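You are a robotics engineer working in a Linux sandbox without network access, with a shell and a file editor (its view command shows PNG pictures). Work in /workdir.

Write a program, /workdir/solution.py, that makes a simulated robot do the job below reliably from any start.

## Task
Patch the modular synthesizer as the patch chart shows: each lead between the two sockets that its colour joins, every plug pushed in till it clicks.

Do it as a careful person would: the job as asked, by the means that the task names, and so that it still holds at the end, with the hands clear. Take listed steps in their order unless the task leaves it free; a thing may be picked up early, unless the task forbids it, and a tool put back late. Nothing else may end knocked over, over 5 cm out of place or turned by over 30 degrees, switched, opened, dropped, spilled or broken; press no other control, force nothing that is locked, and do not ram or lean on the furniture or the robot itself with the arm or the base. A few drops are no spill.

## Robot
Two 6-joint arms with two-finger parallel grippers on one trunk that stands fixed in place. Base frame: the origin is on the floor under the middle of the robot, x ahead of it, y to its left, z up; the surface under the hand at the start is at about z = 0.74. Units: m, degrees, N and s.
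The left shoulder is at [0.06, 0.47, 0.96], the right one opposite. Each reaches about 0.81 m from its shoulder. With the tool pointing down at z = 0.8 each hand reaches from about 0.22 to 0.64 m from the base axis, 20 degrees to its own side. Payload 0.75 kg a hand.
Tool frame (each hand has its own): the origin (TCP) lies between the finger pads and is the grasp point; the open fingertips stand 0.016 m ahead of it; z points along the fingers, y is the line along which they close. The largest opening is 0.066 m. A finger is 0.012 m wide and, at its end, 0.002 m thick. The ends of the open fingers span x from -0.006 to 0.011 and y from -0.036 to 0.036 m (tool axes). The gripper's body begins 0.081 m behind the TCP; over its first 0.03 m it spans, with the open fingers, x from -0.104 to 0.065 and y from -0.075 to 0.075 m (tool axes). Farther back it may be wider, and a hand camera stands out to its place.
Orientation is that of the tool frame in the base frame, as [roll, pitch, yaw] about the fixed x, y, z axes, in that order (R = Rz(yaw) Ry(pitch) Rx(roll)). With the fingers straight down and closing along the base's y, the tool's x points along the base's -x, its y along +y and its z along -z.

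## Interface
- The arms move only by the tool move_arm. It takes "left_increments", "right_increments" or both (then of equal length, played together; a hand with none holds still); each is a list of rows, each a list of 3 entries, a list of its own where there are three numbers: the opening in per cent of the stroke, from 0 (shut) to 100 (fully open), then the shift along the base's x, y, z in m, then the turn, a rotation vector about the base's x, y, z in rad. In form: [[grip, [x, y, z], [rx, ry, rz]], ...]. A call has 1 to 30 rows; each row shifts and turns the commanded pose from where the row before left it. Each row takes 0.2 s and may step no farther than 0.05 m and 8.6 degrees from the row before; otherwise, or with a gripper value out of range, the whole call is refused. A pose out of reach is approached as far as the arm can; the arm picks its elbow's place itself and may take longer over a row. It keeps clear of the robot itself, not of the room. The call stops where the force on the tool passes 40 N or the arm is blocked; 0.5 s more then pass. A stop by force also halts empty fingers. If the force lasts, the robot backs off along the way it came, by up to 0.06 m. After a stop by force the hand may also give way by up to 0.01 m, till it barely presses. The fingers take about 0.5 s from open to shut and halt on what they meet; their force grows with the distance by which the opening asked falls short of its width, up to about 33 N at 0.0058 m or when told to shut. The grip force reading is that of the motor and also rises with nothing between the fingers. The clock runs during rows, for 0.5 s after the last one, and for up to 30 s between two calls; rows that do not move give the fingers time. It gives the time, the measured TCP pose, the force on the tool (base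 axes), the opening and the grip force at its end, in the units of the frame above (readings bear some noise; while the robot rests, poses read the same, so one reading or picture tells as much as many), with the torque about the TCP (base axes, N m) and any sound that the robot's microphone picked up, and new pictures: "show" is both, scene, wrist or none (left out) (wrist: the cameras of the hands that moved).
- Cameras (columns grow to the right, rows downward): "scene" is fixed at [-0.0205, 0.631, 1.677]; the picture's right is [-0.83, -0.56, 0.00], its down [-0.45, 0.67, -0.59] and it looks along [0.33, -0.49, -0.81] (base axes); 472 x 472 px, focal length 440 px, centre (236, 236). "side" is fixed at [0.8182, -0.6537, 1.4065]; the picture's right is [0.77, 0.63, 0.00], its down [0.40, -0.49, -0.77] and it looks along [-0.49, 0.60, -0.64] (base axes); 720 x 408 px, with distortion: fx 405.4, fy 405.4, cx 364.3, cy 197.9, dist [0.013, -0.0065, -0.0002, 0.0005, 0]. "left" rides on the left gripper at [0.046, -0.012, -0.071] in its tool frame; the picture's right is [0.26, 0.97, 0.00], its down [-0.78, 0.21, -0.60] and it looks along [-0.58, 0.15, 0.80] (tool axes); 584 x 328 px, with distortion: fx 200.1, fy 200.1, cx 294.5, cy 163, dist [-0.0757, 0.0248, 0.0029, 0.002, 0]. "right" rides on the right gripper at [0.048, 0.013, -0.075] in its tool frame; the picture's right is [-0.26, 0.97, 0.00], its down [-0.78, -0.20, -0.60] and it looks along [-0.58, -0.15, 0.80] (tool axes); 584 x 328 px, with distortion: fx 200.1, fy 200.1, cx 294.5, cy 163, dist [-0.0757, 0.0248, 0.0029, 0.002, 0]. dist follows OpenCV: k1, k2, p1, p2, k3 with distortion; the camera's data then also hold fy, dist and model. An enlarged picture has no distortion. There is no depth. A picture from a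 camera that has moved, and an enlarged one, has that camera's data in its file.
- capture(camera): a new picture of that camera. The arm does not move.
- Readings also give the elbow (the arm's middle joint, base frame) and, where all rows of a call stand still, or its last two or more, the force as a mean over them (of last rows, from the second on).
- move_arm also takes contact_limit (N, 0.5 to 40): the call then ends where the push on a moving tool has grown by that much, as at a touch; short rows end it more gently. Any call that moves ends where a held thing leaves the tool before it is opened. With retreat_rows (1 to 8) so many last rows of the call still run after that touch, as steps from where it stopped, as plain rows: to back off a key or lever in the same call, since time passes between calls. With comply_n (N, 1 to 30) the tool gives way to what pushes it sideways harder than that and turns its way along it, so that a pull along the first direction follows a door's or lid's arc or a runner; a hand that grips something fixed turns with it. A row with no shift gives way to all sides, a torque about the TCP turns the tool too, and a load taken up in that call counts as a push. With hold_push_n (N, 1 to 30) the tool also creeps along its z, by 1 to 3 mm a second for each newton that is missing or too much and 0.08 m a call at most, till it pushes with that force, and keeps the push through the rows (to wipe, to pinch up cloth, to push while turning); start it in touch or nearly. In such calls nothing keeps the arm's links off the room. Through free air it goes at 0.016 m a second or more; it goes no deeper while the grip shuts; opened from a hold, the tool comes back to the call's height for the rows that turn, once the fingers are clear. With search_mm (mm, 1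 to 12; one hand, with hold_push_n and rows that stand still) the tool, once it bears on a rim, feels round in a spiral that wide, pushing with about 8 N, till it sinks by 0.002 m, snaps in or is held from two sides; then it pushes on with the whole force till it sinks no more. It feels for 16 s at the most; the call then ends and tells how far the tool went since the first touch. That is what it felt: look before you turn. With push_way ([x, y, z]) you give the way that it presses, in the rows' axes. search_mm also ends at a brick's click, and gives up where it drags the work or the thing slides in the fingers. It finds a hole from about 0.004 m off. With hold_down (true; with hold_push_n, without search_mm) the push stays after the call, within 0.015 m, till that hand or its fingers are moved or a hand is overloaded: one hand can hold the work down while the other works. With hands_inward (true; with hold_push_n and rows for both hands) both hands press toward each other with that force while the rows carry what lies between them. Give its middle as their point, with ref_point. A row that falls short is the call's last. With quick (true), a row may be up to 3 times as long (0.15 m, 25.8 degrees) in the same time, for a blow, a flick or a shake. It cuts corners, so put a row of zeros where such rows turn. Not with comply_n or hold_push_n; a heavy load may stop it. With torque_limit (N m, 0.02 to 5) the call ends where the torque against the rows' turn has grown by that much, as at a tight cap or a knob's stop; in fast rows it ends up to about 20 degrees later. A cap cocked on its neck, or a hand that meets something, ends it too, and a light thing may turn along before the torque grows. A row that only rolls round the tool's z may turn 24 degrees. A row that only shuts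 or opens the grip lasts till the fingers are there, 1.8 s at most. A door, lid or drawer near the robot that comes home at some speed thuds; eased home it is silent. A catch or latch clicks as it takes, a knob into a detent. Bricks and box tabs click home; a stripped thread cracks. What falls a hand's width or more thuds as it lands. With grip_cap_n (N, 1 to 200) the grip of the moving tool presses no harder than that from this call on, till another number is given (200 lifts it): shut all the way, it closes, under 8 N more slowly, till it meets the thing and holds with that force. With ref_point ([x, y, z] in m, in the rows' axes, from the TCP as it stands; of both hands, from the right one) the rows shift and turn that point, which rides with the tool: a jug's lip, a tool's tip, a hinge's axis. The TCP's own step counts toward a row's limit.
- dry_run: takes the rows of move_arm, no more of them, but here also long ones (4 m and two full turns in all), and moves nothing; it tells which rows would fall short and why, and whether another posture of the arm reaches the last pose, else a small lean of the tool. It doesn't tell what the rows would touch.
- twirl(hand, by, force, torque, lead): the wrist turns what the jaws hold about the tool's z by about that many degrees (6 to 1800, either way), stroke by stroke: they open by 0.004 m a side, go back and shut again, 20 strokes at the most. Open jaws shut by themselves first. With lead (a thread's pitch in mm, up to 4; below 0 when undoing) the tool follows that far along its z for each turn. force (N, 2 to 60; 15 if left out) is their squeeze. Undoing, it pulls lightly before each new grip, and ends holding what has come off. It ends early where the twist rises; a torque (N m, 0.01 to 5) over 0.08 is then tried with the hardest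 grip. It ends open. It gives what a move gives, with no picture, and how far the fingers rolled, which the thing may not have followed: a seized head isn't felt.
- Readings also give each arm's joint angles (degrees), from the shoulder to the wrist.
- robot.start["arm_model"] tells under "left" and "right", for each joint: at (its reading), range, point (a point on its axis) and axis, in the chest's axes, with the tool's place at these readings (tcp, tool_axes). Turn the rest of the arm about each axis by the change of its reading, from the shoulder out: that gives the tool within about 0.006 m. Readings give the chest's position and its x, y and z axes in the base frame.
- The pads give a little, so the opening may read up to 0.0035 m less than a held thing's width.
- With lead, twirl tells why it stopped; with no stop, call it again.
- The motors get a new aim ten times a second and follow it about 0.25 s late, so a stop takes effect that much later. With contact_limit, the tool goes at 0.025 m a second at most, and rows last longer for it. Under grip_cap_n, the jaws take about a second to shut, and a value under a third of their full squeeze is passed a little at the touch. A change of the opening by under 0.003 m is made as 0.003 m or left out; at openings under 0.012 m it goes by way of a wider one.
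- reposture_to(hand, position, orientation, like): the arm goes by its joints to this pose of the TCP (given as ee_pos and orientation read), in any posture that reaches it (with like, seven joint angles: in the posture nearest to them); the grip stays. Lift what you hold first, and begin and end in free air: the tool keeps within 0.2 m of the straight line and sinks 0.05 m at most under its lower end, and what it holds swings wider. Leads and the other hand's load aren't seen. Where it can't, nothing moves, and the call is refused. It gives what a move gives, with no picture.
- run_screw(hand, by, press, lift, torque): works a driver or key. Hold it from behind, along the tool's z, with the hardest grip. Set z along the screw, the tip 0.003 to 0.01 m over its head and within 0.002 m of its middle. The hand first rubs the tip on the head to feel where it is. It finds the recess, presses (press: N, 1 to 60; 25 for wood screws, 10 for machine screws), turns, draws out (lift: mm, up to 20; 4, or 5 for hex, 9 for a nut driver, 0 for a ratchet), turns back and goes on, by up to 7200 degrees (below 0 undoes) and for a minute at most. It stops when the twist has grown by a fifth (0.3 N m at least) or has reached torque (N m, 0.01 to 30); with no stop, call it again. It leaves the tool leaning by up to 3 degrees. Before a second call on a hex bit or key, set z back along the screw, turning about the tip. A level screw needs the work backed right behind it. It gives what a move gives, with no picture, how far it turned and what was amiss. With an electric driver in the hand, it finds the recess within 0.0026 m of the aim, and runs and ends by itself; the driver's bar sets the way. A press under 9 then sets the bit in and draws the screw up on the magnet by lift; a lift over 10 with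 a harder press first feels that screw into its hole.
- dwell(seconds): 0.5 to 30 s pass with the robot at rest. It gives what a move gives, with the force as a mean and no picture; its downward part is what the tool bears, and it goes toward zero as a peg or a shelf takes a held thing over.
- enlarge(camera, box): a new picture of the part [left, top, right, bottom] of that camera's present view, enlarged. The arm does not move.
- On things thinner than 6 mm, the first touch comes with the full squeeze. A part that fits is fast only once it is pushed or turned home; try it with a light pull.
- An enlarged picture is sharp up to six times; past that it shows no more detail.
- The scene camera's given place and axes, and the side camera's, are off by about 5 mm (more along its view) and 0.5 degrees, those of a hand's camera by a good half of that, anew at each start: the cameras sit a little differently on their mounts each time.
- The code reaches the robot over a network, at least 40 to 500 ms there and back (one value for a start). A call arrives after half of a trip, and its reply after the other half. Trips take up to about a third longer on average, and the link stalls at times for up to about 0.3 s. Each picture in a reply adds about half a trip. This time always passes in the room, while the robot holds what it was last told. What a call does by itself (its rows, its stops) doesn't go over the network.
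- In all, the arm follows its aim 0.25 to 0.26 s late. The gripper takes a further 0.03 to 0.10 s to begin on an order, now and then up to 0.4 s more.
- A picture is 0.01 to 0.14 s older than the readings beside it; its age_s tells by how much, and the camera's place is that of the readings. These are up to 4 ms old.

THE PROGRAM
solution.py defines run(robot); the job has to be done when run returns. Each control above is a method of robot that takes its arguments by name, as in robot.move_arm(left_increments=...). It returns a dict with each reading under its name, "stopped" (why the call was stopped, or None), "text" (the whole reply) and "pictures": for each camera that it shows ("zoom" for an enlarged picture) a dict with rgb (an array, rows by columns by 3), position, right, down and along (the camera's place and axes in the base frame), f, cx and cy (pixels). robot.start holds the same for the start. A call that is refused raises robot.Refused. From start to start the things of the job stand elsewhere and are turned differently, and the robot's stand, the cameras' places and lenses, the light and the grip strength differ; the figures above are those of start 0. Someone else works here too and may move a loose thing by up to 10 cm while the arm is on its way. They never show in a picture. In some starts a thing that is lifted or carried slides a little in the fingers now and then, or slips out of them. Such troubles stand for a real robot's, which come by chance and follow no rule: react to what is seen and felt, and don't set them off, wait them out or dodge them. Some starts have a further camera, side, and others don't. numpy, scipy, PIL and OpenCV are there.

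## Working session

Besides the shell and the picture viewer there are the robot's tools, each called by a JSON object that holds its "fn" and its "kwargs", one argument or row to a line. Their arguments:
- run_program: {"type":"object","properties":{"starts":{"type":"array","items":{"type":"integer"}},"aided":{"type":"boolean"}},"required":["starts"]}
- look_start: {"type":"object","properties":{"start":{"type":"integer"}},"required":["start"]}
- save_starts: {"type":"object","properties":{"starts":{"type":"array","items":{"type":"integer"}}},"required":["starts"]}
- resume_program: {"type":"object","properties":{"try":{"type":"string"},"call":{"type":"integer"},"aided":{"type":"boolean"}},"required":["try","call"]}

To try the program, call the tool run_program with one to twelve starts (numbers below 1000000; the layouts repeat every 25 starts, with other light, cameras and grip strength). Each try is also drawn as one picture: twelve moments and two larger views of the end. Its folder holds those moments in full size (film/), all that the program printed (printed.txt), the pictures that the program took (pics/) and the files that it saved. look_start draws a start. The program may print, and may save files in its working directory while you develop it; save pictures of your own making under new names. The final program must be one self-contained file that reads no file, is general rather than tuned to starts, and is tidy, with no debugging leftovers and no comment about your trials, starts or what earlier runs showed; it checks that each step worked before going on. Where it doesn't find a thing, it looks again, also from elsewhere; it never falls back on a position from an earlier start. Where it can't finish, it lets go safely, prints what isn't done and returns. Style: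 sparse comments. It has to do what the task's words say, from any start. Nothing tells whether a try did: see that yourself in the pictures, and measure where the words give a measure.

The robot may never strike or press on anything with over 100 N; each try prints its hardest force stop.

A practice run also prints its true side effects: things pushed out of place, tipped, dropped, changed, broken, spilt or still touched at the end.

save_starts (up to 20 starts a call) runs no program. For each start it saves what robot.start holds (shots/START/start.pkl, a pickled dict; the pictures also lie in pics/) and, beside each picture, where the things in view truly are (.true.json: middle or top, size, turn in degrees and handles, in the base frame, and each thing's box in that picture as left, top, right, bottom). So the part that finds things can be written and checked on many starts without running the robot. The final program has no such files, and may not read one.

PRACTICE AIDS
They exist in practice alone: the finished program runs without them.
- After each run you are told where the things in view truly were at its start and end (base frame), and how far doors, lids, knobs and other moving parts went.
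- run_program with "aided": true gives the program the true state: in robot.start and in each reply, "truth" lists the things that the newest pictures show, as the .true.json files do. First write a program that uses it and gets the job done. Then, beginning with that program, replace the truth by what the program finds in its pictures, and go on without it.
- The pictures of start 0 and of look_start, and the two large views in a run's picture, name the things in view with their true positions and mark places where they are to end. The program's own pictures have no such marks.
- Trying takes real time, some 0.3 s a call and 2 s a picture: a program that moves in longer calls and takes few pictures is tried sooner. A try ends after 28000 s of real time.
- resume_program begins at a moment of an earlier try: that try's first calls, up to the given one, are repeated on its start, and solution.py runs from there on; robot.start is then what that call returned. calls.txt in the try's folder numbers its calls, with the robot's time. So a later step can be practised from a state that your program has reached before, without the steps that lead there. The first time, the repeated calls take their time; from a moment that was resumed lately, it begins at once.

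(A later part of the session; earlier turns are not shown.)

```bash
cd /workdir && cat src/e_rig.py
```

```text
# ---------------------------------------------------------------- moving and looking

STAND_FRONT, STAND_TOP = 0.19, 0.835


class Rig:
    """The two arms and what they have to keep clear of."""

    def __init__(self, robot):
        self.robot = robot
        self.left, self.right = self.arms = [Arm(robot.start, side) for side in ('left', 'right')]
        self.panel = pose([0.48, 0, 0.8])
        self.chart = None
        self.seated = {}
        self.colour = None
        self.clicks = 0

    @property
    def table(self):
        return place(self.panel)[2] - PANEL_HEIGHT

    def other(self, arm):
        return self.right if arm is self.left else self.left

    def call(self, name, **arguments):
        reply = getattr(self.robot, name)(**arguments)
        self.clicks += any('snap' in line or 'click' in line for line in reply['text'].split('\n') if line.startswith('heard'))
        if 'left_ee_pos' in reply:
            for arm in self.arms:
                arm.read(reply)
        return reply

    def room(self, points):
        """Distance from points to the table, the synthesizer with its knobs and plugs, the chart and the robot's stand."""
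        local = (points - place(self.panel)) @ self.panel[:3, :3]
        gap = np.minimum(points[..., 2] - self.table, box_distance(local, CASE_LOW, CASE_HIGH))
        posts = [(knob, 0.011, 0.017) for knob in KNOBS] + [(SOCKETS[key], BARREL_RADIUS, 0.052) for key in self.seated]
        near = gap < 0.11
        close, least = local[near], gap[near]
        for foot, radius, height in posts:
            aside = np.hypot(close[:, 0] - foot[0], close[:, 1] - foot[1]) - radius
            above = close[:, 2] - height
            least = np.minimum(least, np.hypot(over(aside), over(above)) + np.minimum(np.maximum(aside, above), 0))
        gap[near] = least
        stand = np.hypot(over(points[..., 0] - STAND_FRONT), over(points[..., 2] - STAND_TOP))
        return np.minimum.reduce([gap, stand, self.chart_distance(points)])

    def chart_distance(self, points):
        sheet = pose([0.55, 0, self.table]) @ ry(-CHART_LEAN) if self.chart is None else self.chart
        local = (points - place(sheet)) @ sheet[:3, :3]
        return box_distance(local, np.array([-0.2, -CHART_HALF_WIDTH, -0.25]), np.array([CHART_HEIGHT, CHART_HALF_WIDTH, 0.003]))

    def body(self, arm, joints, opening=None, hold=None):
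        points, radii = arm.balls(joints, arm.opening if opening is None else opening)
        radii = radii + np.minimum(0.3 * radii, 0.006)
        if hold is not None:
            points = np.concatenate([points, apply(arm.forward(joints) @ hold, PLUG_BALLS[:, :3])], -2)
            radii = np.r_[radii, PLUG_BALLS[:, 3]]
        return points, radii

    def clearance(self, body, against=None):
        points, radii = body
        gap = (self.room(points) - radii).min(-1)
        return gap if against is None else np.minimum(gap, apart(body, against))

    def standing(self, arm):
        return self.body(arm, arm.joints, hold=arm.hold)

    def drive(self, arm, commands, show='none'):
        rows = arm.rows(commands)
        for first in range(0, len(rows), 30):
            reply = self.call('move_arm', show=show if first + 30 >= len(rows) else 'none',
                              **{arm.side + '_increments': rows[first:first + 30]})
            if reply['stopped'] or 'out of reach' in reply['text']:
                arm.command = arm.reading - sag(arm.joints) - arm.yielding(arm.reading, arm.wrench)
                raise Failed('the %s arm was stopped: %s' % (arm.side, reply['stopped'] or 'out of reach'))
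        arm.command = commands[-1]
        return reply

    def follow(self, arm, path, speed=0.2, **options):
        reply = self.drive(arm, arm.commands(path, speed), **options)
        note('   miss', arm.side, between(arm.forward(path[-1]), arm.tool)[:3] * 1000, (path[-1] - arm.joints) / DEG) #dev
        rest = arm.reading - sag(arm.joints)
        if abs(arm.command - rest).max() > 3 * DEG and norm(arm.wrench[:3]) < 15:
            arm.command = rest
        return reply

    def relax(self, arm):
        self.drive(arm, np.linspace(arm.command, arm.reading - sag(arm.joints), 5)[[1, 2, 3, 4, 4]])

    def glide(self, arm, tool, speed=0.08, **options):
        """A straight move of the tool."""
        start = arm.tool
        path = arm.solve(start @ nudge(np.linspace(0, 1, 21)[1:, None] * between(start, tool)))
        if path[:, 2].min() < 8 * DEG or abs(np.diff(np.vstack([arm.joints, path]), axis=0)).max() > 0.5:
            raise Failed('a straight move is out of reach')
        return self.follow(arm, path, speed, **options)

    def settle(self, arm, tool, tolerance=0.001, tries=2, speed=0.05):
        for _ in range(tries):
            miss = between(arm.tool, tool)
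            if norm(miss[:3]) > tolerance or norm(miss[3:]) > 1.5 * DEG:
                self.glide(arm, tool, speed)

    def set_grip(self, arm, opening):
        arm.grip = opening
        self.drive(arm, np.array([arm.command] * 2))

    def other_end(self, arm=None):
        """Where the lead in work is plugged in or held, other than by this arm; None if nowhere."""
        plugs = [each.tool @ each.hold for each in self.arms if each is not arm and each.hold is not None]
        plugs += [self.seat(key) for key, colour in self.seated.items() if colour == self.colour]
        return boot(plugs[0]) if plugs else None

    def seat(self, key):
        return self.panel @ pose(SOCKETS[key] + BARREL_END * Z) @ ry(np.pi)

    def route(self, arm, goal):
        start, against, tether = arm.joints, self.standing(self.other(arm)), self.other_end(arm)
        opening = max(arm.opening, arm.grip)

        def paths(bends, count):
            t = np.linspace(0, 1, count + 1)[1:, None]
            return (start + t * (goal - start) + 3 * t * (1 - t) ** 2 * bends[..., None, :6]
                    + 3 * t * t * (1 - t) * bends[..., None, 6:])

        def gaps(joints):
            return self.clearance(self.body(arm, joints, opening, arm.hold), against)

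        ends = np.minimum(gaps(np.array([start, goal])), 0.035)
        share = np.linspace(0, 1, 21)[1:]
        span = max(abs(goal - start).max(), 0.02) * 0.08
        wanted = np.minimum(0.035, np.minimum(ends[0] + share * span, ends[1] + (1 - share) * span)) - 0.002
        allowed = max(arm.strain(start), arm.strain(goal)) + 0.01

        def faults(bends):
            joints = paths(bends, 20)
            out = over(wanted - gaps(joints)).max(-1) + 0.1 * over(arm.strain(joints) - allowed).max(-1)
            if tether is not None and arm.hold is not None:
                reach = norm(boot(arm.forward(joints) @ arm.hold) - tether)
                out += over(reach - np.maximum(reach[..., [0, -1]].max(-1, keepdims=True), LEASH)).max(-1) * 0.3
            return out

        bends = np.zeros(12)
        if faults(bends) > 0.004:
            bends, _ = minimise(lambda b: 100 * faults(b) + 0.3 * norm(b * np.tile([1, 1, 1, 0.4, 0.4, 0.2], 2)),
                                bends, np.full(12, 0.7), rounds=12, size=50, first=150)
            if gaps(paths(bends, 40)).min() < min(ends.min(), 0.004) - 0.004:
                raise Failed('no free way for the %s arm' % arm.side)
        return paths(bends, 40)

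    def travel(self, arm, goal, **options):
        return self.follow(arm, self.route(arm, goal), 0.2 if arm.hold is None else 0.15, **options)

    def view(self, arm, reply=None):
        reply = reply or self.call('capture', camera=arm.side)
        return View(reply['pictures'][arm.side], arm.tool @ arm.mount, arm.cast)

    def zoom(self, arm, points, margin):
        """An enlarged picture from a hand's camera that takes in the points."""
        camera, lens = arm.tool @ arm.mount, arm.lens
        pixels = np.nan_to_num(lens.project(np.reshape(points, (-1, 3)), camera))
        pad = lens.f[0] * margin / norm(np.reshape(points, (-1, 3)) - place(camera)).min()
        half = np.minimum(np.maximum(np.ptp(pixels, axis=0) / 2 + pad, lens.size / 12), lens.size / 2 - 1)
        middle = np.clip((pixels.min(0) + pixels.max(0)) / 2, half, lens.size - 1 - half)
        box = np.r_[middle - half, middle + half].round().astype(int).tolist()
        return View(self.call('enlarge', camera=arm.side, box=box)['pictures']['zoom'], camera, arm.cast)

    def viewpoint(self, arm, point, distance, azimuth=None, tilt=25 * DEG, roll=0.0, aim=-13 * DEG):
        """Joint angles from which the hand's camera sees a point, the tool about as azimuth, tilt and roll say."""
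        if azimuth is None:
            azimuth = np.arctan2(*(point - arm.shoulder)[1::-1])
        wish, against = np.array([azimuth, tilt, roll, distance]), self.standing(self.other(arm))

        def joints(x):
            return arm.solve(pose(point) @ rz(x[..., 0]) @ ry(np.pi - x[..., 1]) @ rz(x[..., 2])
                             @ pose(-place(arm.mount) - x[..., 3:] * vec(np.sin(aim), 0, np.cos(aim))))

        def cost(x):
            q = joints(x)
            gap = self.clearance(self.body(arm, q, max(arm.opening, arm.grip), arm.hold), against)
            return 30 * arm.strain(q) + 300 * over(0.025 - gap) + (((x - wish) * [1, 1.5, 0.7, 8]) ** 2).sum(-1)

        best, _ = minimise(cost, wish, [1.2, 0.7, 1.5, 0.6 * distance], rounds=8, size=100, first=400)
        if arm.strain(joints(best)) > 0.02:
            raise Failed('no view for the %s hand' % arm.side)
        return joints(best)

    def look(self, arm, point, distance, **wish):
        return self.view(arm, self.travel(arm, self.viewpoint(arm, point, distance, **wish), show='wrist'))

    def park(self, arm):
        goal = arm.solve(pose(arm.shoulder + [0.3, -0.04 * arm.sign, 0]) @ ry(np.pi))
        if abs(goal - arm.joints).max() > 0.05:
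            self.travel(arm, goal)

    def glimpse(self):
        """A rough place of the panel, from the fixed camera."""
        picture = self.call('capture', camera='scene')['pictures']['scene']
        view = View(picture, camera_pose(picture))
        sighting = sight_panel(view, self.panel)
        if sighting:
            panel = view.pose @ inv(sighting[0])
            ray = place(panel) - place(view.pose)
            middle = place(panel) + ray * (place(self.panel)[2] - place(panel)[2]) / ray[2]
            self.panel = pose(middle) @ rz(np.arctan2(panel[1, 0], panel[0, 0]))

    def read_chart(self):
        point, marks = np.array([0.76, place(self.panel)[1], self.table + 0.1]), {}
        for arm, distance, tilt, aside in ((self.left, 0.5, 45, 0), (self.right, 0.42, 35, 0), (self.left, 0.38, 25, 0.15),
                                           (self.right, 0.45, 45, -0.15), (self.left, 0.33, 30, 0), (self.right, 0.33, 15, 0)):
            arm.grip = 0.012
            view = self.look(arm, point + aside * Y * (self.chart is None), distance, tilt=tilt * DEG, aim=-14 * DEG)
            chart = find_chart(view, self.table)
            if chart is not None:
                self.chart, point = chart, apply(chart, CHART_DOTS[:len(RINGS)]).mean(0)
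                marks.update(read_chart(view, chart))
            self.park(arm)
            patch = {colour: [key for key in marks if marks[key] == colour] for colour in COLOURS}
            note('chart', None if chart is None else place(chart), patch) #dev
            if all(len(keys) == 2 for keys in patch.values()):
                return patch
            marks = {key: colour for key, colour in marks.items() if len(patch[colour]) <= 2}
        raise Failed('the chart could not be read')

    def calibrate(self):
        for arm in self.arms:
            self.park(arm)
        self.glimpse()
        calibration = Calibration(self.arms, self.panel)
        for arm in self.arms:
            for shift in ([0.45, 0.03, -0.06], [0.5, 0.1, -0.08], [0.4, -0.05, -0.04]):
                tool = pose(arm.shoulder + np.multiply(shift, [1, arm.sign, 1])) @ ry(190 * DEG)
                picture = self.travel(arm, arm.solve(tool), show='wrist')['pictures'][arm.side]
                arm.cast = colour_cast(picture['rgb'])
                edges = finger_edges(View(picture, arm.given_mount), arm.opening)
                if edges and len(edges[0]) > 45:
                    calibration.edges.append((arm, *edges))
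                    break
            calibration.solve()
            arm.grip, seen = 0.012, 0
            for aside, distance, swing, tilt, roll in SURVEY:
                point = apply(self.panel, [[-0.02, aside * arm.sign, 0]])[0]
                azimuth = np.arctan2(*(point - arm.shoulder)[1::-1]) + swing * DEG * arm.sign
                view = self.look(arm, point, distance, azimuth=azimuth, tilt=tilt * DEG, roll=roll * DEG * arm.sign)
                sighting = sight_panel(view, self.panel, 6 if seen > 1 else 8)
                if sighting and (seen < 2 or norm(place(self.panel @ sighting[0]) - place(view.pose)) < 0.015):
                    calibration.sightings.append((arm, arm.reading, *sighting))
                    self.panel, seen = calibration.solve(), seen + 1
                if seen == 7:
                    break
            if seen < 4:
                raise Failed('the panel was not found')
            self.park(arm)


# Views of the panel: place along it, distance, and the tool's swing, tilt and roll.
SURVEY = [(0, 0.33, 0, 25, 0), (0, 0.27, 0, 35, 50), (0.04, 0.2, 25, 30, -50), (0.04, 0.22, 0, 25, -130),
          (0, 0.19, 0, 30, 0), (0.05, 0.2, -25, 20, 90), (0, 0.21, -10, 35, 140), (0, 0.38, 0, 30, 20), (0.05, 0.25, 15, 15, 0),
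          (0, 0.25, -15, 35, -30), (-0.03, 0.28, 0, 45, 30), (0.03, 0.18, 10, 30, 40)]


def apart(body, other):
    (a, a_radii), (b, b_radii) = body, other
    squares = dot(a, a)[..., :, None] + dot(b, b)[..., None, :] - 2 * a @ np.swapaxes(b, -1, -2)
    return (np.sqrt(over(squares)) - a_radii[:, None] - b_radii).min((-1, -2))
```

```bash
cd /workdir && cat src/f_job.py
```

```text
# ---------------------------------------------------------------- the job

PAD = 0.0037
# Places along a plug where the fingers close on it.
PIN_GRIP, NECK_GRIP, BARREL_GRIP = 0.034, 0.011, -0.004


def grasp(angle, along, depth):
    """A plug's pose in the tool's frame: its angle to the fingers, where on it they close, and where in them it lies."""
    return pose(vec(PAD, 0, depth)) @ ry(angle) @ pose(vec(0, 0, -along))


def grip_place(hold):
    return dot([PAD, 0, 0.008] - place(hold), axis(hold))


def grip_angle(hold):
    return np.arctan2(hold[0, 2], hold[2, 2])


def from_behind(hold):
    return hold is not None and 0 < grip_angle(hold) < 55 * DEG and grip_place(hold) < 0.012


def fits(opening, along):
    """Whether the fingers' opening is that of a grip at this place."""
    return 0.003 < opening < 0.0065 if along > BARREL_END + 0.004 else 0.0115 < opening < 0.0155


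def nearest_roll(plug, hold, tool):
    """The pose nearest to the tool's that holds the plug so."""
    tools = plug @ rz(np.linspace(-np.pi, np.pi, 1441)) @ inv(hold)
    return tools[norm(between(tool, tools)[:, 3:]).argmin()]


class Job(Rig):
    def __init__(self, robot):
        super().__init__(robot)
        self.last_seen = {}

    # ---- finding loose plugs

    def on_panel(self, points):
        return box_distance((points - place(self.panel)) @ self.panel[:3, :3] * [1, 1, 0], CASE_LOW, CASE_HIGH) < 0

    def support(self, view, ray):
        """Where a ray meets a barrel that lies on the synthesizer or on the table; None if it meets neither."""
        eye = place(view.pose)
        top, low = (eye + ray * (height + BARREL_RADIUS - eye[2]) / ray[2] for height in (place(self.panel)[2], self.table))
        point = top if self.on_panel(top) else low
        clear = self.chart_distance(np.linspace(eye, point, 80)).min() > 0.002
        return point if clear and 0.12 < point[0] < 0.85 and abs(point[1]) < 0.8 else None

    def spot(self, view, colour):
        known = [self.seat(key) for key in self.seated if self.seated[key] == colour]
        known += [arm.tool @ arm.hold for arm in self.arms if arm.hold is not None and colour == self.colour]
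        found = []
        for ray in barrels(view, colour, self.table + BARREL_RADIUS)[:8]:
            point = self.support(view, ray)
            if point is None or any(hidden(view, point, plug, 0.004) for plug in known + found):
                continue
            plug, score = fit_plug([view], colour, near(facing(point, X)), [0.002, 0.015, 0.015, 3.3, 0.2])
            if score < 0.7:
                sight = facing(point - 0.02 * ray, ray)
                plug, score = fit_plug([view], colour, lambda x: pose(apply(sight, x[..., None, :3])[..., 0, :]) @ rz(x[..., 3])
                                       @ ry(2 + x[..., 4]), [0.012, 0.012, 0.04, 3.3, 1.2])
                score -= 0.1
            note('   spot', colour, place(plug) * 1000, axis(plug), score) #dev
            if score > 0.7 and len(found) < 2 and view.shows(place(plug) + np.outer([-0.028, 0.028], axis(plug))).all():
                found.append(plug)
        return found

    def covered(self, arm, view, points):
        """Which places the hand's camera sees well: near enough, clear of the fingers and with nothing in the way."""
        sight = points - place(view.pose)
        local = sight @ arm.tool[:3, :3]
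        free = self.room(points - np.array([0.02, 0.04, 0.07, 0.12])[:, None, None, None] * unit(sight)).min(0) > 0
        return (free & (norm(sight) < 0.45) & (local[..., 0] > -0.4 * local[..., 2])
                & view.shows(points, 0.03 * view.f[0] / norm(sight)[..., None]))

    def find(self, arms, wanted, views=16):
        """Loose plugs of the lead in work; looks at the likeliest place not yet seen till they are found."""
        points = vec(*np.mgrid[0.22:0.8:0.02, -0.72:0.73:0.02], self.table + BARREL_RADIUS)
        points[self.on_panel(points), 2] += PANEL_HEIGHT
        aside = points[..., 1] - place(self.panel)[1]
        hint, tether = self.last_seen.get(self.colour), self.other_end()
        if hint is None:
            odds = np.exp(-((points[..., 0] - 0.53) / 0.15) ** 2 - ((abs(aside) - 0.34) / 0.2) ** 2) + 0.01
        else:
            odds = np.exp(-norm((points - hint)[..., :2]) / 0.07) + 0.001
        odds *= (self.chart_distance(points) > 0.005) * (1 if tether is None else norm(points - tether) < LEASH + 0.15)
        odds *= np.max([arm.sign * aside > -0.15 for arm in arms], 0)
        for turn in range(views):
            point = points.reshape(-1, 3)[blur(odds, 2.5).argmax()]
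            if turn == 0 and hint is not None:
                point = hint
            arm = max(arms, key=lambda arm: arm.sign * (point - place(self.panel))[1])
            if len(arms) > 1:
                self.park(self.other(arm))
            arm.grip = STROKE
            odds *= np.where(norm((points - point)[..., :2]) < 0.05, 0.3, 1)
            try:
                view = self.look(arm, point, 0.25 if point is hint else 0.35, tilt=(8, 20, 0)[turn % 3] * DEG, aim=-15 * DEG)
            except Failed:
                continue
            odds *= np.where(self.covered(arm, view, points), 0.02, 1)
            for colour in COLOURS:
                if colour == self.colour or colour not in self.last_seen:
                    plugs = self.spot(view, colour)
                    if plugs:
                        self.last_seen[colour] = np.mean([place(plug) for plug in plugs], 0)
                    if colour == self.colour:
                        found = plugs
            if len(found) >= wanted or found and (point is hint or turn + 1 == views):
                return found
            if found:
                return self.find(arms, wanted, views - turn - 1)
        raise Failed('no loose %s plug was found' % self.colour)

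    # ---- picking up

    def awkward(self, arm, joints):
        """Soft cost of a posture: near a joint's limit or a singularity."""
        q = joints - arm.offset
        return (30 * arm.strain(joints) + 3 * over(35 * DEG - q[..., 4]) ** 2 + 3 * over(35 * DEG - q[..., 2]) ** 2
                + 0.1 * q[..., 3] ** 2 + 0.02 * q[..., 5] ** 2)

    def clutter(self, view, plug):
        """Places around a plug where a cable or another plug lies."""
        image, grid = view.rectify(pose(place(plug) + 0.022 * axis(plug) - 0.004 * Z), (0.035, 0.035), 0.0007)
        coloured = np.max([colour_map(image, colour) for colour in COLOURS], 0) > 0.5
        points = grid[::2, ::2][coloured[::2, ::2]] + place(plug) + 0.022 * axis(plug) - 0.004 * Z
        return points[~hidden(view, points, plug, 0.002)]

    def plan_pick(self, arm, plug, clutter=np.zeros((0, 3))):
        against = self.standing(self.other(arm))

        def tools(x):
            return plug @ rz(x[..., 0]) @ inv(grasp(x[..., 1], x[..., 3], x[..., 2]))

        def cost(x, along, leeway, opening):
            tool = tools(x)
            q, before = arm.solve(tool), arm.solve(tool @ pose(-0.045 * Z))
            gap = self.clearance(self.body(arm, q, opening), against)
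            local = abs(apply(inv(tool), clutter) - [PAD, 0, 0])
            caught = ((local[..., 0] < 0.008) & (local[..., 1] < opening / 2 + 0.004)).sum(-1)
            return (self.awkward(arm, q) + 30 * arm.strain(before) + 2000 * over(-gap) + 8 * axis(tool, 1)[..., 2] ** 2
                    + 0.5 * (x[..., 1] + 78 * DEG) ** 2 + 300 * over(x[..., 2] - 0.012) + 30 * abs(x[..., 2] - 0.004)
                    + 0.1 * ((x[..., 3] - along) / leeway) ** 4 + np.minimum(0.06 * caught, 1.5 + 0.01 * caught))

        options = []
        for along, leeway, opening, penalty in ((PIN_GRIP, 0.004, 0.022, 0), (PIN_GRIP, 0.004, 0.014, 0.3), (NECK_GRIP, 0.001, 0.027, 0.5)):
            if not options or min(options)[0] > penalty + 0.3:
                best, value = minimise(lambda x: cost(x, along, leeway, opening), [0, -75 * DEG, 0.009, along],
                                       [np.pi, 50 * DEG, 0.005, leeway], size=200, first=1000)
                options.append((value + penalty, opening, best))
        value, opening, best = min(options)
        note('pick plan', best[:2] / DEG, best[2:] * 1000, opening, value, len(clutter), arm.solve(tools(best)) / DEG) #dev
        return value, tools(best), opening

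    def pick(self, arms, plugs):
        choices = [(self.plan_pick(arm, plug), arm, plug) for plug in plugs for arm in arms
                   if norm(place(plug) - arm.shoulder) < 0.85]
        if not choices:
            raise Failed('the %s plug is out of reach' % self.colour)
        (value, tool, opening), arm, plug = min(choices, key=lambda c: c[0][0] + 15 * abs(place(c[2] - self.panel)[1]))
        if len(plugs) > 1:
            self.last_seen[self.colour] = next(place(each) for each in plugs if each is not plug)
        for _ in range(3):
            if value > 8:
                raise Failed('the %s plug cannot be reached' % self.colour)
            arm.grip = 0.045
            self.travel(arm, arm.solve(tool @ pose(-0.045 * Z)))
            view = self.zoom(arm, ends(plug), 0.025)
            level = facing([*place(plug)[:2], self.table + BARREL_RADIUS], axis(plug) * [1, 1, 0])
            plug, score = fit_plug([view], self.colour, near(level, BARREL_END), [0.002, 0.015, 0.015, 0.4, 0.2])
            note('close', place(plug) * 1000, self.table * 1000, axis(plug), score) #dev
            if score < 0.75:
                raise Failed('the %s plug is not where it was' % self.colour)
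            value, tool, opening = self.plan_pick(arm, plug, self.clutter(view, plug))
            miss = between(arm.tool, tool @ pose(-0.045 * Z))
            if value < 8 and norm(miss[:3]) < 0.035 and norm(miss[3:]) < 25 * DEG:
                break
        else:
            raise Failed('no steady view of the %s plug' % self.colour)
        arm.grip = opening
        self.glide(arm, tool @ pose(-0.016 * Z))
        self.settle(arm, tool @ pose(-0.012 * Z), 0.002, 1)
        self.glide(arm, tool @ pose(0.001 * Z), 0.04)
        note('at pick', between(tool, arm.tool)[:3] * 1000, arm.wrench[:3]) #dev
        self.take(arm, plug)
        self.glide(arm, pose(0.05 * Z) @ arm.tool)
        self.inspect(arm)

    def take(self, arm, plug):
        hold = inv(arm.tool) @ plug
        self.set_grip(arm, 0)
        note('gripped', arm.opening * 1000, place(hold) * 1000) #dev
        if not fits(arm.opening, grip_place(hold)):
            self.let_go(arm)
            raise Failed('the %s hand missed the plug' % arm.side)
        arm.hold = arm.anchor = pose(place(hold) * [1, 0, 1]) @ ry(grip_angle(hold))

    def let_go(self, arm):
        self.set_grip(arm, 0.026)
        arm.hold = None
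        self.glide(arm, arm.tool @ pose(-0.05 * Z))

    def inspect(self, arm, also=np.zeros((0, 3))):
        """Measures where the plug lies in the fingers."""
        if arm.opening < 0.0025:
            raise Failed('the %s hand lost the plug' % arm.side)
        view = self.zoom(arm, np.vstack([ends(arm.tool @ arm.hold), also]), 0.018)
        spread = np.array([0.003, 0.0015, 0.006, 0.04, 0.2])
        for _ in range(4):
            along = grip_place(arm.anchor)
            plug, score = fit_plug([view], self.colour, near(arm.tool @ arm.anchor, along), spread, shaded=True)
            arm.hold = inv(arm.tool) @ plug
            change = between(arm.anchor @ pose(along * Z), arm.hold @ pose(along * Z))
            note('in hand', arm.side, place(arm.hold) * 1000, float(grip_angle(arm.hold) / DEG), float(arm.hold[1, 2] / DEG), 'change', change[:3] * 1000, change[3:] / DEG, score, arm.opening * 1000) #dev
            if score > 0.75 and (abs(change[[0, 2, 4]]) < 0.5 * spread[::2]).all():
                return view
            arm.anchor = pose(place(arm.hold) * [1, 0, 1]) @ ry(grip_angle(arm.hold))
        if score < 0.6:
            raise Failed('the plug was not seen in the %s hand' % arm.side)
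        return view

    # ---- passing from hand to hand

    def ready_place(self, arm):
        """In front of the panel, so that the cable hangs clear of the sockets."""
        return apply(self.panel, [[-0.13, 0.07 * arm.sign, 0.12]])[0]

    def plan_handover(self, giver, hold):
        taker, tether, home = self.other(giver), self.other_end(giver), self.ready_place(giver)
        slack = 40 if tether is not None else 4
        tether = self.last_seen[self.colour] if tether is None else tether

        def plugs(x):
            return pose(x[..., :3]) @ rx(x[..., 3]) @ ry(np.pi + x[..., 4])

        def joints(x):
            tool = plugs(x) @ rz(x[..., 6]) @ inv(hold)
            return giver.solve(plugs(x) @ rz(x[..., 5]) @ inv(giver.hold)), taker.solve(tool), taker.solve(tool @ pose(-0.045 * Z))

        def cost(x):
            give, take, before = joints(x)
            a, b = self.body(giver, give, 0.026, giver.hold), self.body(taker, take, 0.036)
            bare = self.body(giver, give, 0.02)
            cost = self.awkward(giver, give) + self.awkward(taker, take) + 30 * taker.strain(before)
            cost += 200 * (over(0.03 - self.clearance(a)) + over(0.03 - self.clearance(b)) + over(0.012 - apart(bare, b)))
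            cost += 1.5 * dot(x[..., 3:5], x[..., 3:5]) + slack * over(norm(boot(plugs(x)) - tether) - LEASH)
            return cost + 30 * norm(x[..., :3] - home) ** 2

        best, value = minimise(cost, np.r_[home, 0, 0, 0, 0], [0.08, 0.12, 0.06, 0.7, 0.7, np.pi, np.pi], rounds=20, size=200)
        note('handover plan', best[:3] * 1000, best[3:] / DEG, value, joints(best)[0] / DEG, joints(best)[1] / DEG) #dev
        return joints(best)

    def hand_over(self, giver, hold):
        taker = self.other(giver)
        give, take, before = self.plan_handover(giver, hold)
        if apart(self.body(giver, give, hold=giver.hold), self.standing(taker)) < 0.03:
            self.park(taker)
        self.travel(giver, give)
        self.inspect(giver)
        taker.grip = 0.04
        self.travel(taker, before)
        plug = giver.tool @ giver.hold
        view = self.zoom(taker, ends(plug), 0.02)
        seen, score = fit_plug([view], self.colour, near(plug), [0.004, 0.004, 0.004, 0.06, 0.06])
        note('taker sees', between(plug, seen)[:3] * 1000, between(plug, seen)[3:] / DEG, score) #dev
        if score < 0.7:
            raise Failed('the %s hand does not see the plug' % taker.side)
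        tool = nearest_roll(seen, hold, taker.forward(take))
        taker.grip = 0.032
        self.glide(taker, tool @ pose(-0.025 * Z))
        self.glide(taker, tool, 0.05)
        self.settle(taker, tool, 0.002, 1)
        note('at handover', between(tool, taker.tool)[:3] * 1000, taker.wrench[:3], giver.wrench[:3]) #dev
        self.take(taker, seen)
        self.let_go(giver)
        self.inspect(taker)

    def stand_by(self, arm, key):
        """Brings the second plug of a lead within its reach of the socket, out of the other hand's way."""
        other, home = self.other(arm), self.ready_place(arm) + [0, 0.08 * arm.sign, 0]
        tool = self.plan_insert(other, key, other.hold)[1]
        bodies = [self.body(other, other.solve(each), 0.03, other.hold) for each in (tool, pose(0.08 * Z) @ tool, other.tool)]
        tethers = np.array([boot(self.seat(key)), boot(self.seat(key)) + 0.08 * Z, self.other_end(arm)])

        def plugs(x):
            return pose(x[..., :3]) @ rx(x[..., 3]) @ ry(np.pi + x[..., 4]) @ rz(x[..., 5])

        def cost(x):
            q = arm.solve(plugs(x) @ inv(arm.hold))
            body = self.body(arm, q, hold=arm.hold)
            return (self.awkward(arm, q) + 200 * over(0.04 - self.clearance(body)) + sum(100 * over(0.06 - apart(body, b)) for b in bodies)
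                    + 60 * over(norm(boot(plugs(x))[..., None, :] - tethers) - LEASH + 0.03).max(-1)
                    + 0.5 * dot(x[..., 3:5], x[..., 3:5]) + 30 * norm(x[..., :3] - home) ** 2)

        best, value = minimise(cost, np.r_[home, 0, 0, 0], [0.08, 0.12, 0.06, 0.9, 0.9, np.pi], size=150, first=800)
        note('stand by', best[:3] * 1000, best[3:] / DEG, value) #dev
        self.travel(arm, arm.solve(plugs(best) @ inv(arm.hold)))

    # ---- plugging in

    def plan_insert(self, arm, key, hold=None):
        def holds(x):
            return grasp(x[..., 1], BARREL_GRIP, 0.004) if hold is None else hold

        def tools(x):
            return self.seat(key) @ rz(x[..., 0]) @ inv(holds(x))

        others = np.array([place(self.seat(each)) + [0, 0, z] for each in self.seated if each != key for z in (0, 0.02, 0.04)] + [Z])

        def cost(x):
            tool = tools(x)
            q, before = arm.solve(tool), arm.solve(pose(0.06 * Z) @ tool)
            gap = self.clearance(self.body(arm, q, 0.024))
            ring = place(self.seat(key)) - BARREL_END * Z
            sight = unit(place(tool @ arm.mount) + 0.036 * Z - ring)[..., None, :]
            blocked = over(0.018 - np.where(dot(others - ring, sight) > 0, norm(np.cross(others - ring, sight)), 1)).max(-1)
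            return (self.awkward(arm, q) + self.awkward(arm, before) + 300 * over(0.004 - gap) + 40 * blocked
                    + 3 * (x[..., 1] - 25 * DEG) ** 2)

        best, value = minimise(cost, [0, 35 * DEG], [np.pi, 25 * DEG], rounds=8, size=100, first=500)
        note('insert plan', arm.side, key, best / DEG, value, arm.solve(tools(best)) / DEG) #dev
        return value, tools(best), grip_angle(holds(best))

    def line_up(self, arm, key):
        """The tool's pose with its plug home in the socket, from a picture of both."""
        ring = self.panel @ pose(SOCKETS[key])
        view = self.inspect(arm, [place(ring)])
        seen, share = centre_ring(view, ring, arm.tool @ arm.hold)
        note('ring', place(inv(ring) @ seen) * 1000, share, 'tip', apply(inv(seen), ends(arm.tool @ arm.hold))[1] * 1000) #dev
        if share < 0.3:
            raise Failed('the socket was not seen')
        return nearest_roll(seen @ pose(BARREL_END * Z) @ ry(np.pi), arm.hold, arm.tool)

    def press(self, arm, home, force, sway, advance=0.002):
        """Pushes straight down while rocking the plug, so that no side load jams it; gives the way left to home."""
        height = place(arm.tool - home)[2] - advance
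        joints = arm.solve(pose(height * Z) @ home)
        friction = 0.8 * PLAY * np.sign(arm.solve(pose((height - 0.004) * Z) @ home) - joints) * [0, 1, 1, 0, 0, 0]
        turn, radius = np.arange(12) * np.pi / 4, sway * np.array([0.4, 0.8, 1, 1, 1, 1, 0.8, 0.6, 0.5, 0.4, 0.2, 0])
        commands = joints - arm.offset - sag(joints) + friction + arm.yielding(
            joints, vec(radius * np.cos(turn), radius * np.sin(turn), -force, 0, 0, 0))
        commands += np.outer(over(1 - np.arange(1, 13) / 3), arm.command - commands[-1])
        self.drive(arm, commands)
        note('press', force, (place(arm.tool) - place(home)) * 1000, arm.wrench[:3], self.clicks) #dev
        return place(arm.tool - home)[2]

    def enter(self, arm, key):
        """Sets the pin into the socket; gives the tool's pose with the plug home."""
        for _ in range(5):
            home = self.line_up(arm, key)
            self.glide(arm, pose((PIN_LENGTH + 0.005) * Z) @ home, 0.04)
            home = self.line_up(arm, key)
            self.glide(arm, pose((PIN_LENGTH - 0.003) * Z) @ home, 0.02)
            left = place(arm.tool - home)[2]
            note('down', (place(arm.tool) - place(home)) * 1000, arm.wrench[:3]) #dev
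            for _ in range(3):
                before, left = left, self.press(arm, home, 2, 2, 0.004)
                if left < PIN_LENGTH - 0.008:
                    return home
                if before - left < 0.001:
                    break
            self.relax(arm)
            self.line_up(arm, key)
            self.glide(arm, pose((PIN_LENGTH + 0.012) * Z) @ home, 0.04)
        raise Failed('the pin did not find its socket')

    def push_home(self, arm, home, forces):
        clicks = self.clicks
        for force in forces:
            left = self.press(arm, home, force, 4)
            if self.clicks > clicks or left < -0.006:
                break
        self.relax(arm)
        return self.clicks > clicks

    def insert(self, arm, key):
        tool = self.plan_insert(arm, key, arm.hold)[1]
        self.travel(arm, arm.solve(pose((PIN_LENGTH + 0.06) * Z) @ tool))
        self.glide(arm, pose((PIN_LENGTH + 0.014) * Z) @ tool)
        checkpoint(self) #dev
        home = self.enter(arm, key)
        if not self.push_home(arm, home, (6, 10, 14, 17, 19, 21, 23, 25, 25)):
            raise Failed('the plug did not click')
        self.seated[key] = self.colour
        self.let_go(arm)
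        snap(self, place(self.panel) + [-0.05, 0, 0], 0.3) #dev

    # ---- the whole job

    def step(self, keys):
        """Takes the lead in work one move nearer to its open sockets."""
        holders = [arm for arm in self.arms if arm.hold is not None]
        if not holders:
            return self.pick(self.arms, self.find(self.arms, len(keys)))
        first = max(holders, key=lambda arm: from_behind(arm.hold))
        other = self.other(first)
        direct = first if from_behind(first.hold) else other
        plans = [(self.plan_insert(arm, key), arm, key) for key in keys for arm in self.arms]
        (_, _, angle), arm, key = min(plans, key=lambda p: p[0][0] + 2 * (p[1] is not direct) + 5 * p[1].sign * SOCKETS[p[2]][1])
        along = grip_place(first.hold)
        if arm is other and not from_behind(first.hold):
            self.hand_over(first, grasp(angle, min(BARREL_GRIP, along - 0.022), 0.004))
        elif arm is other or not from_behind(first.hold):
            self.hand_over(first, grasp(-80 * DEG, PIN_GRIP + 0.002 if along < 0.024 else NECK_GRIP - 0.002, 0.006))
        else:
            if len(keys) > 1 and other.hold is None and norm(self.last_seen[self.colour] - boot(self.seat(key))) > LEASH - 0.05:
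                self.pick([other], self.find([other], 1))
            if other.hold is None:
                self.park(other)
            else:
                self.stand_by(other, key)
            self.insert(arm, key)

    def recover(self):
        for arm in self.arms:
            if arm.hold is not None and arm.opening < 0.0025:
                arm.hold = None

    def patch_lead(self, colour, sockets):
        self.colour, failures = colour, 0
        while failures < 3:
            keys = [key for key in sockets if key not in self.seated]
            if not keys:
                return
            checkpoint(self) #dev
            try:
                self.step(keys)
            except Failed as trouble:
                note('TROUBLE', trouble) #dev
                snap(self, place(self.panel), 0.5) #dev
                failures += 1
                self.recover()
        raise Failed('the %s lead could not be patched' % colour)

    def work(self):
        if self.chart is None:
            self.calibrate()
            self.patch = self.read_chart()
        # Near sockets first: the cables hang toward the robot.
        for colour in sorted(self.patch, key=lambda c: (sorted(-row for _, row in self.patch[c])[::-1], -max(self.patch[c])[0])):
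            self.patch_lead(colour, self.patch[colour])
        for arm in self.arms:
            self.park(arm)
```

```bash
cd /workdir && cat dev/build.py dev/harness.py dev/lib.py dev/lay.py dev/h9.py dev/x11.py dev/n.sh dev/pics.py
```

```text
import sys,glob
parts=sorted(glob.glob('/workdir/src/[a-z]_*.py'))
s=''.join(open(f).read() for f in parts)
if len(sys.argv)>1:
    s=s.replace('def run(robot):','def real_run(robot):')+open('/workdir/dev/harness.py').read()+'\n'+open(sys.argv[1]).read()
else:
    s='\n'.join(l for l in s.split('\n') if not l.rstrip().endswith('#dev'))
open('/workdir/solution.py','w').write(s); compile(s,'solution.py','exec'); print(len(s.split('\n')),'lines')


# ======== development harness ========
import pickle, time, traceback, os
np.set_printoptions(precision=2, suppress=True, linewidth=220)


def _pack(reply):
    out = dict(reply)
    out['pictures'] = {k: dict(p, rgb=cv2.imencode('.png', np.ascontiguousarray(p['rgb']))[1]) for k, p in reply.get('pictures', {}).items()}
    return out


class Recorder:
    def __init__(self, robot):
        self.inner, self.start, self.Refused, self.n, self.time = robot, robot.start, robot.Refused, globals().get('FIRST', 0), 0
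        self.file = open('log.pkl', 'wb'); pickle.dump(dict(_pack(robot.start), first=self.n), self.file)
        self.last = robot.start

    def __getattr__(self, name):
        def call(**k):
            r = getattr(self.inner, name)(**k); self.n += 1
            pickle.dump((name, k, _pack(r)), self.file); self.file.flush()
            self.time = r.get('time', self.time); self.last = r
            x = [l for l in r['text'].split('\n') if not l.startswith(('left_', 'right_', 'chest', 'time', 'left joints', 'right joints', 'truth'))]
            if x and name == 'move_arm': note('#', r['stopped'], [l[:400] for l in x])
            return r
        return call


_REC = [None]
def note(*a):
    r = _REC[0]
    line = ' '.join([('[%d %.0fs]' % (r.n, r.time)) if r else ''] + [('%.2f' % x) if isinstance(x, float) else str(x) for x in a])
    with open('notes.txt', 'a') as f: f.write(line + '\n')
    if os.environ.get('ECHO'): print(line)


def checkpoint(job):
    if not hasattr(job.robot, 'file'): return
    r = job.robot; job.robot = None
    pickle.dump({k: v for k, v in job.__dict__.items()} if False else _plain(job), open('state_%d.pkl' % r.n, 'wb')); job.robot = r
    note('checkpoint')


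def _plain(x, memo=None):
    memo = {} if memo is None else memo
    if id(x) in memo: return memo[id(x)]
    if type(x).__module__ == Rig.__module__:
        out = memo[id(x)] = {'__class__': type(x).__name__}
        out.update({k: _plain(v, memo) for k, v in x.__dict__.items() if k != 'rgb'}); return out
    if isinstance(x, list): return [_plain(v, memo) for v in x]
    if isinstance(x, dict): return {k: _plain(v, memo) for k, v in x.items()}
    return x


def _rich(x, memo):
    if id(x) in memo: return memo[id(x)]
    if isinstance(x, dict) and '__class__' in x:
        out = memo[id(x)] = object.__new__(globals()[x['__class__']])
        out.__dict__.update({k: _rich(v, memo) for k, v in x.items() if k != '__class__'}); return out
    if isinstance(x, list): return [_rich(v, memo) for v in x]
    if isinstance(x, dict): return {k: _rich(v, memo) for k, v in x.items()}
    return x


def restore(path, robot):
    job = _rich(pickle.load(open(path, 'rb')), {}); job.robot = robot
    return job


def snap(job, point, half=0.2):
    if not hasattr(job.robot, 'file'): return
    """Outside pictures for the developer."""
    for cam in (['side'] if 'side' in _CAMS else ['scene']):
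        v = View(_CAMS[cam], camera_pose(_CAMS[cam])); u = v.project(np.array([point]))[0]; r = v.f[0] * half / norm(point - place(v.pose))
        box = np.r_[np.clip(u - r, 0, v.size - 10), np.clip(u + r, 10, v.size)].astype(int).tolist()
        p = job.robot.enlarge(camera=cam, box=box)['pictures']['zoom']
        cv2.imwrite('snap_%03d_%s.jpg' % (job.robot.n, cam), p['rgb'][..., ::-1])


_CAMS = {}
def run(robot):
    _REC[0] = rec = robot if type(robot).__name__ in ('Replay', 'Sim') else Recorder(robot)
    _CAMS.update(robot.start['pictures'] if 'CAMS' not in globals() else CAMS)
    try:
        experiment(rec)
    except Exception:
        note(traceback.format_exc()); print(traceback.format_exc().split('\n')[-2])
"""from lib import *: all of src plus the harness, for offline work"""
import glob,sys,os,pickle
sys.path.insert(0,'/workdir/dev')
exec(''.join(open(f).read() for f in sorted(glob.glob('/workdir/src/[a-z]_*.py'))).replace('def run(robot):','def real_run(robot):'))
exec(open('/workdir/dev/harness.py').read())
exec(open('/workdir/dev/draw.py').read())
from fake import load,unpack,Replay,End
from montage import montage
def note(*a):
    if os.environ.get('ECHO'): print(*[('%.2f' % x) if isinstance(x, float) else str(x) for x in a])
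def state(run,n=None):
    ns=sorted(int(f.split('_')[-1][:-4]) for f in glob.glob(f'/workdir/runs/{run}/state_*.pkl'))
    n=ns[0] if n is None else max([m for m in ns if m<=n] or ns[:1])
    return restore(f'/workdir/runs/{run}/state_{n}.pkl',None)
def views(run,J=None,first=0):
    """(call number, arm side, View, zoomed) of all wrist pictures"""
    st,L=load(run); J=J or state(run); cast={}
    for i,(n,k,r) in enumerate(L,1):
        if 'left_ee_pos' in r:
            for a in J.arms: a.read(r)
        for c in('left','right'):
            if c in r.get('pictures',{}) and c not in cast: cast[c]=colour_cast(unpack(r)['pictures'][c]['rgb'])
        if i<first: continue
        for c,p in unpack(r)['pictures'].items():
            side=k['camera'] if c=='zoom' else c
            if side in('left','right'):
                a=getattr(J,side); yield i,side,View(p,a.tool@a.mount,getattr(a,'cast',0) or cast.get(side,0)),c=='zoom'
def true_plug(t):
    d=np.array([np.sin(t['yaw']*DEG),-np.cos(t['yaw']*DEG),0]); 
    return d
from lib import *
from truths import things
class Stub:
    def __init__(s,st): s.start=st
def layout(s):
    T=things(s); st=pickle.load(open(f'/workdir/shots/{s}/start.pkl','rb'))
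    J=Job(Stub(st)); P={}
    for (name,c),t in T.items():
        if name=='modular synthesizer': J.panel=pose([c[0],c[1],0.801])@rz((t['yaw']+90)*DEG)
        if name.endswith('plug'):
            d=true_plug(t); d*=np.sign(d[0]); P.setdefault(name.split()[0],[]).append(facing(np.array(c)-0.01*d,d))
    K={n.split()[1]:np.array(c) for (n,c),t in T.items() if n.endswith('knob')}
    if not any(n=='modular synthesizer' for n,c in T):
        J.call=lambda *a,**k: st; J.glimpse()
        idx={'keys':0,'oscillator':1,'filter':2,'envelope':3,'amplifier':4}; k=list(K)[0]
        J.panel[:2,3]+=(K[k]-apply(J.panel,KNOBS)[idx[k]])[:2]; del J.call
    for a in J.arms: a.reading=a.solve(pose(a.shoulder + [0.3, -0.04 * a.sign, 0]) @ ry(np.pi))
    ch=[t for (n,c),t in T.items() if 'chart' in n]
    J.chart=pose([0.95,0,0.74])@ry(-CHART_LEAN)
    return J,P,ch
if __name__=='__main__':
    for s in range(25):
        J,P,ch=layout(s); line=f'{s} panel {place(J.panel)[:2].round(2)} {np.arctan2(J.panel[1,0],J.panel[0,0])/DEG:.0f} sh {J.left.shoulder.round(2)}'
        for c in P:
            v=[min([J.plan_pick(a,p)[0] for a in J.arms if norm(place(p)-a.shoulder)<0.85]+[99]) for p in P[c]]
            if max(v)>0.6 or len(v)<2: line+=f' | {c} '+' '.join(f'{place(p)[:2].round(2)}:{x:.1f}' for p,x in zip(P[c],v))
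        print(line,flush=True)
from lib import *
def plan(self, giver, hold, az, lean, y):
    taker, home = self.other(giver), apply(self.panel, [[-0.13, y * giver.sign, 0.13]])[0]
    def plugs(x): return pose(x[..., :3]) @ rz(az) @ ry(np.pi - lean)
    def joints(x):
        tool = plugs(x) @ rz(np.pi+x[..., 4]) @ inv(hold)
        return giver.solve(plugs(x) @ rz(x[..., 3]) @ inv(giver.hold)), taker.solve(tool), taker.solve(tool @ pose(-0.045 * Z))
    def cost(x):
        give, take, before = joints(x)
        a, b = self.body(giver, give, 0.026, giver.hold), self.body(taker, take, 0.036)
        bare = self.body(giver, give, 0.02)
        cost = self.awkward(giver, give) + self.awkward(taker, take) + 30 * taker.strain(before)
        cost += 200 * (over(0.03 - self.clearance(a)) + over(0.03 - self.clearance(b)) + over(0.012 - apart(bare, b)))
        cost+=3*x[...,4]**2+2*over(axis(giver.forward(give))[...,2])
        return cost + 30 * norm(x[..., :3] - home) ** 2
    best, value = minimise(cost, np.r_[home, 0, 0], [0.08, 0.12, 0.06, np.pi, 0.5], rounds=14, size=150,first=1000)
    g,k,_=joints(best)
    print(round(az/DEG),round(lean/DEG),'pos',(best[:3]*1000).round(),'rolls',(best[3:]/DEG).round(),'val',round(value,2),'giver',(g/DEG).round(),axis(giver.forward(g)),'taker',(k/DEG).round(),axis(taker.forward(k)),axis(taker.forward(k),0)[2].round(2))
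J=state('015_start11',36); hold=grasp(25*DEG,BARREL_GRIP,0.004)
for lean in (45,70):
  for az in range(-90,200,30):
    plan(J,J.left,hold,az*DEG,lean*DEG,0.07)
def experiment(robot):
    J=Job(robot); J.work()
#!/bin/bash
# n.sh RUN [from] [to] [extra filter]
grep -v "   miss\|checkpoint\|insert plan\|   spot" /workdir/runs/$1/notes.txt | awk -v a=${2:-0} -v b=${3:-99999} '{n=substr($1,2)+0; if (n>=a && n<=b) print}' | grep -v "${4:-zzzz}" | sed 's/  */ /g; s/\[ /[/g' | cut -c1-${W:-190}
"""python3 dev/pics.py run first last [cols scale] : montage of the pictures of those calls"""
import sys; sys.path.insert(0,'/workdir/dev')
from fake import *; from montage import montage
st,L=load(sys.argv[1]); sel=[]
for part in sys.argv[2].split(','):
    a,_,b=part.partition('-'); sel+=range(int(a),int(b or a)+1)
ims=[];lab=[]
for i in sel:
    if i>len(L): break
    n,k,r=L[i-1]
    for c,p in unpack(r)['pictures'].items():
        im=p['rgb'][...,::-1].copy()
        if im.shape[0]>330: im=cv2.resize(im,None,fx=328/im.shape[0],fy=328/im.shape[0],interpolation=cv2.INTER_AREA)
        ims.append(im[:,:584]); lab.append(f"{i} {k.get('camera',c)}")
montage(ims,int(sys.argv[3]) if len(sys.argv)>3 else 3,'/workdir/view/m1.png',float(sys.argv[4]) if len(sys.argv)>4 else 0.8,lab)
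```

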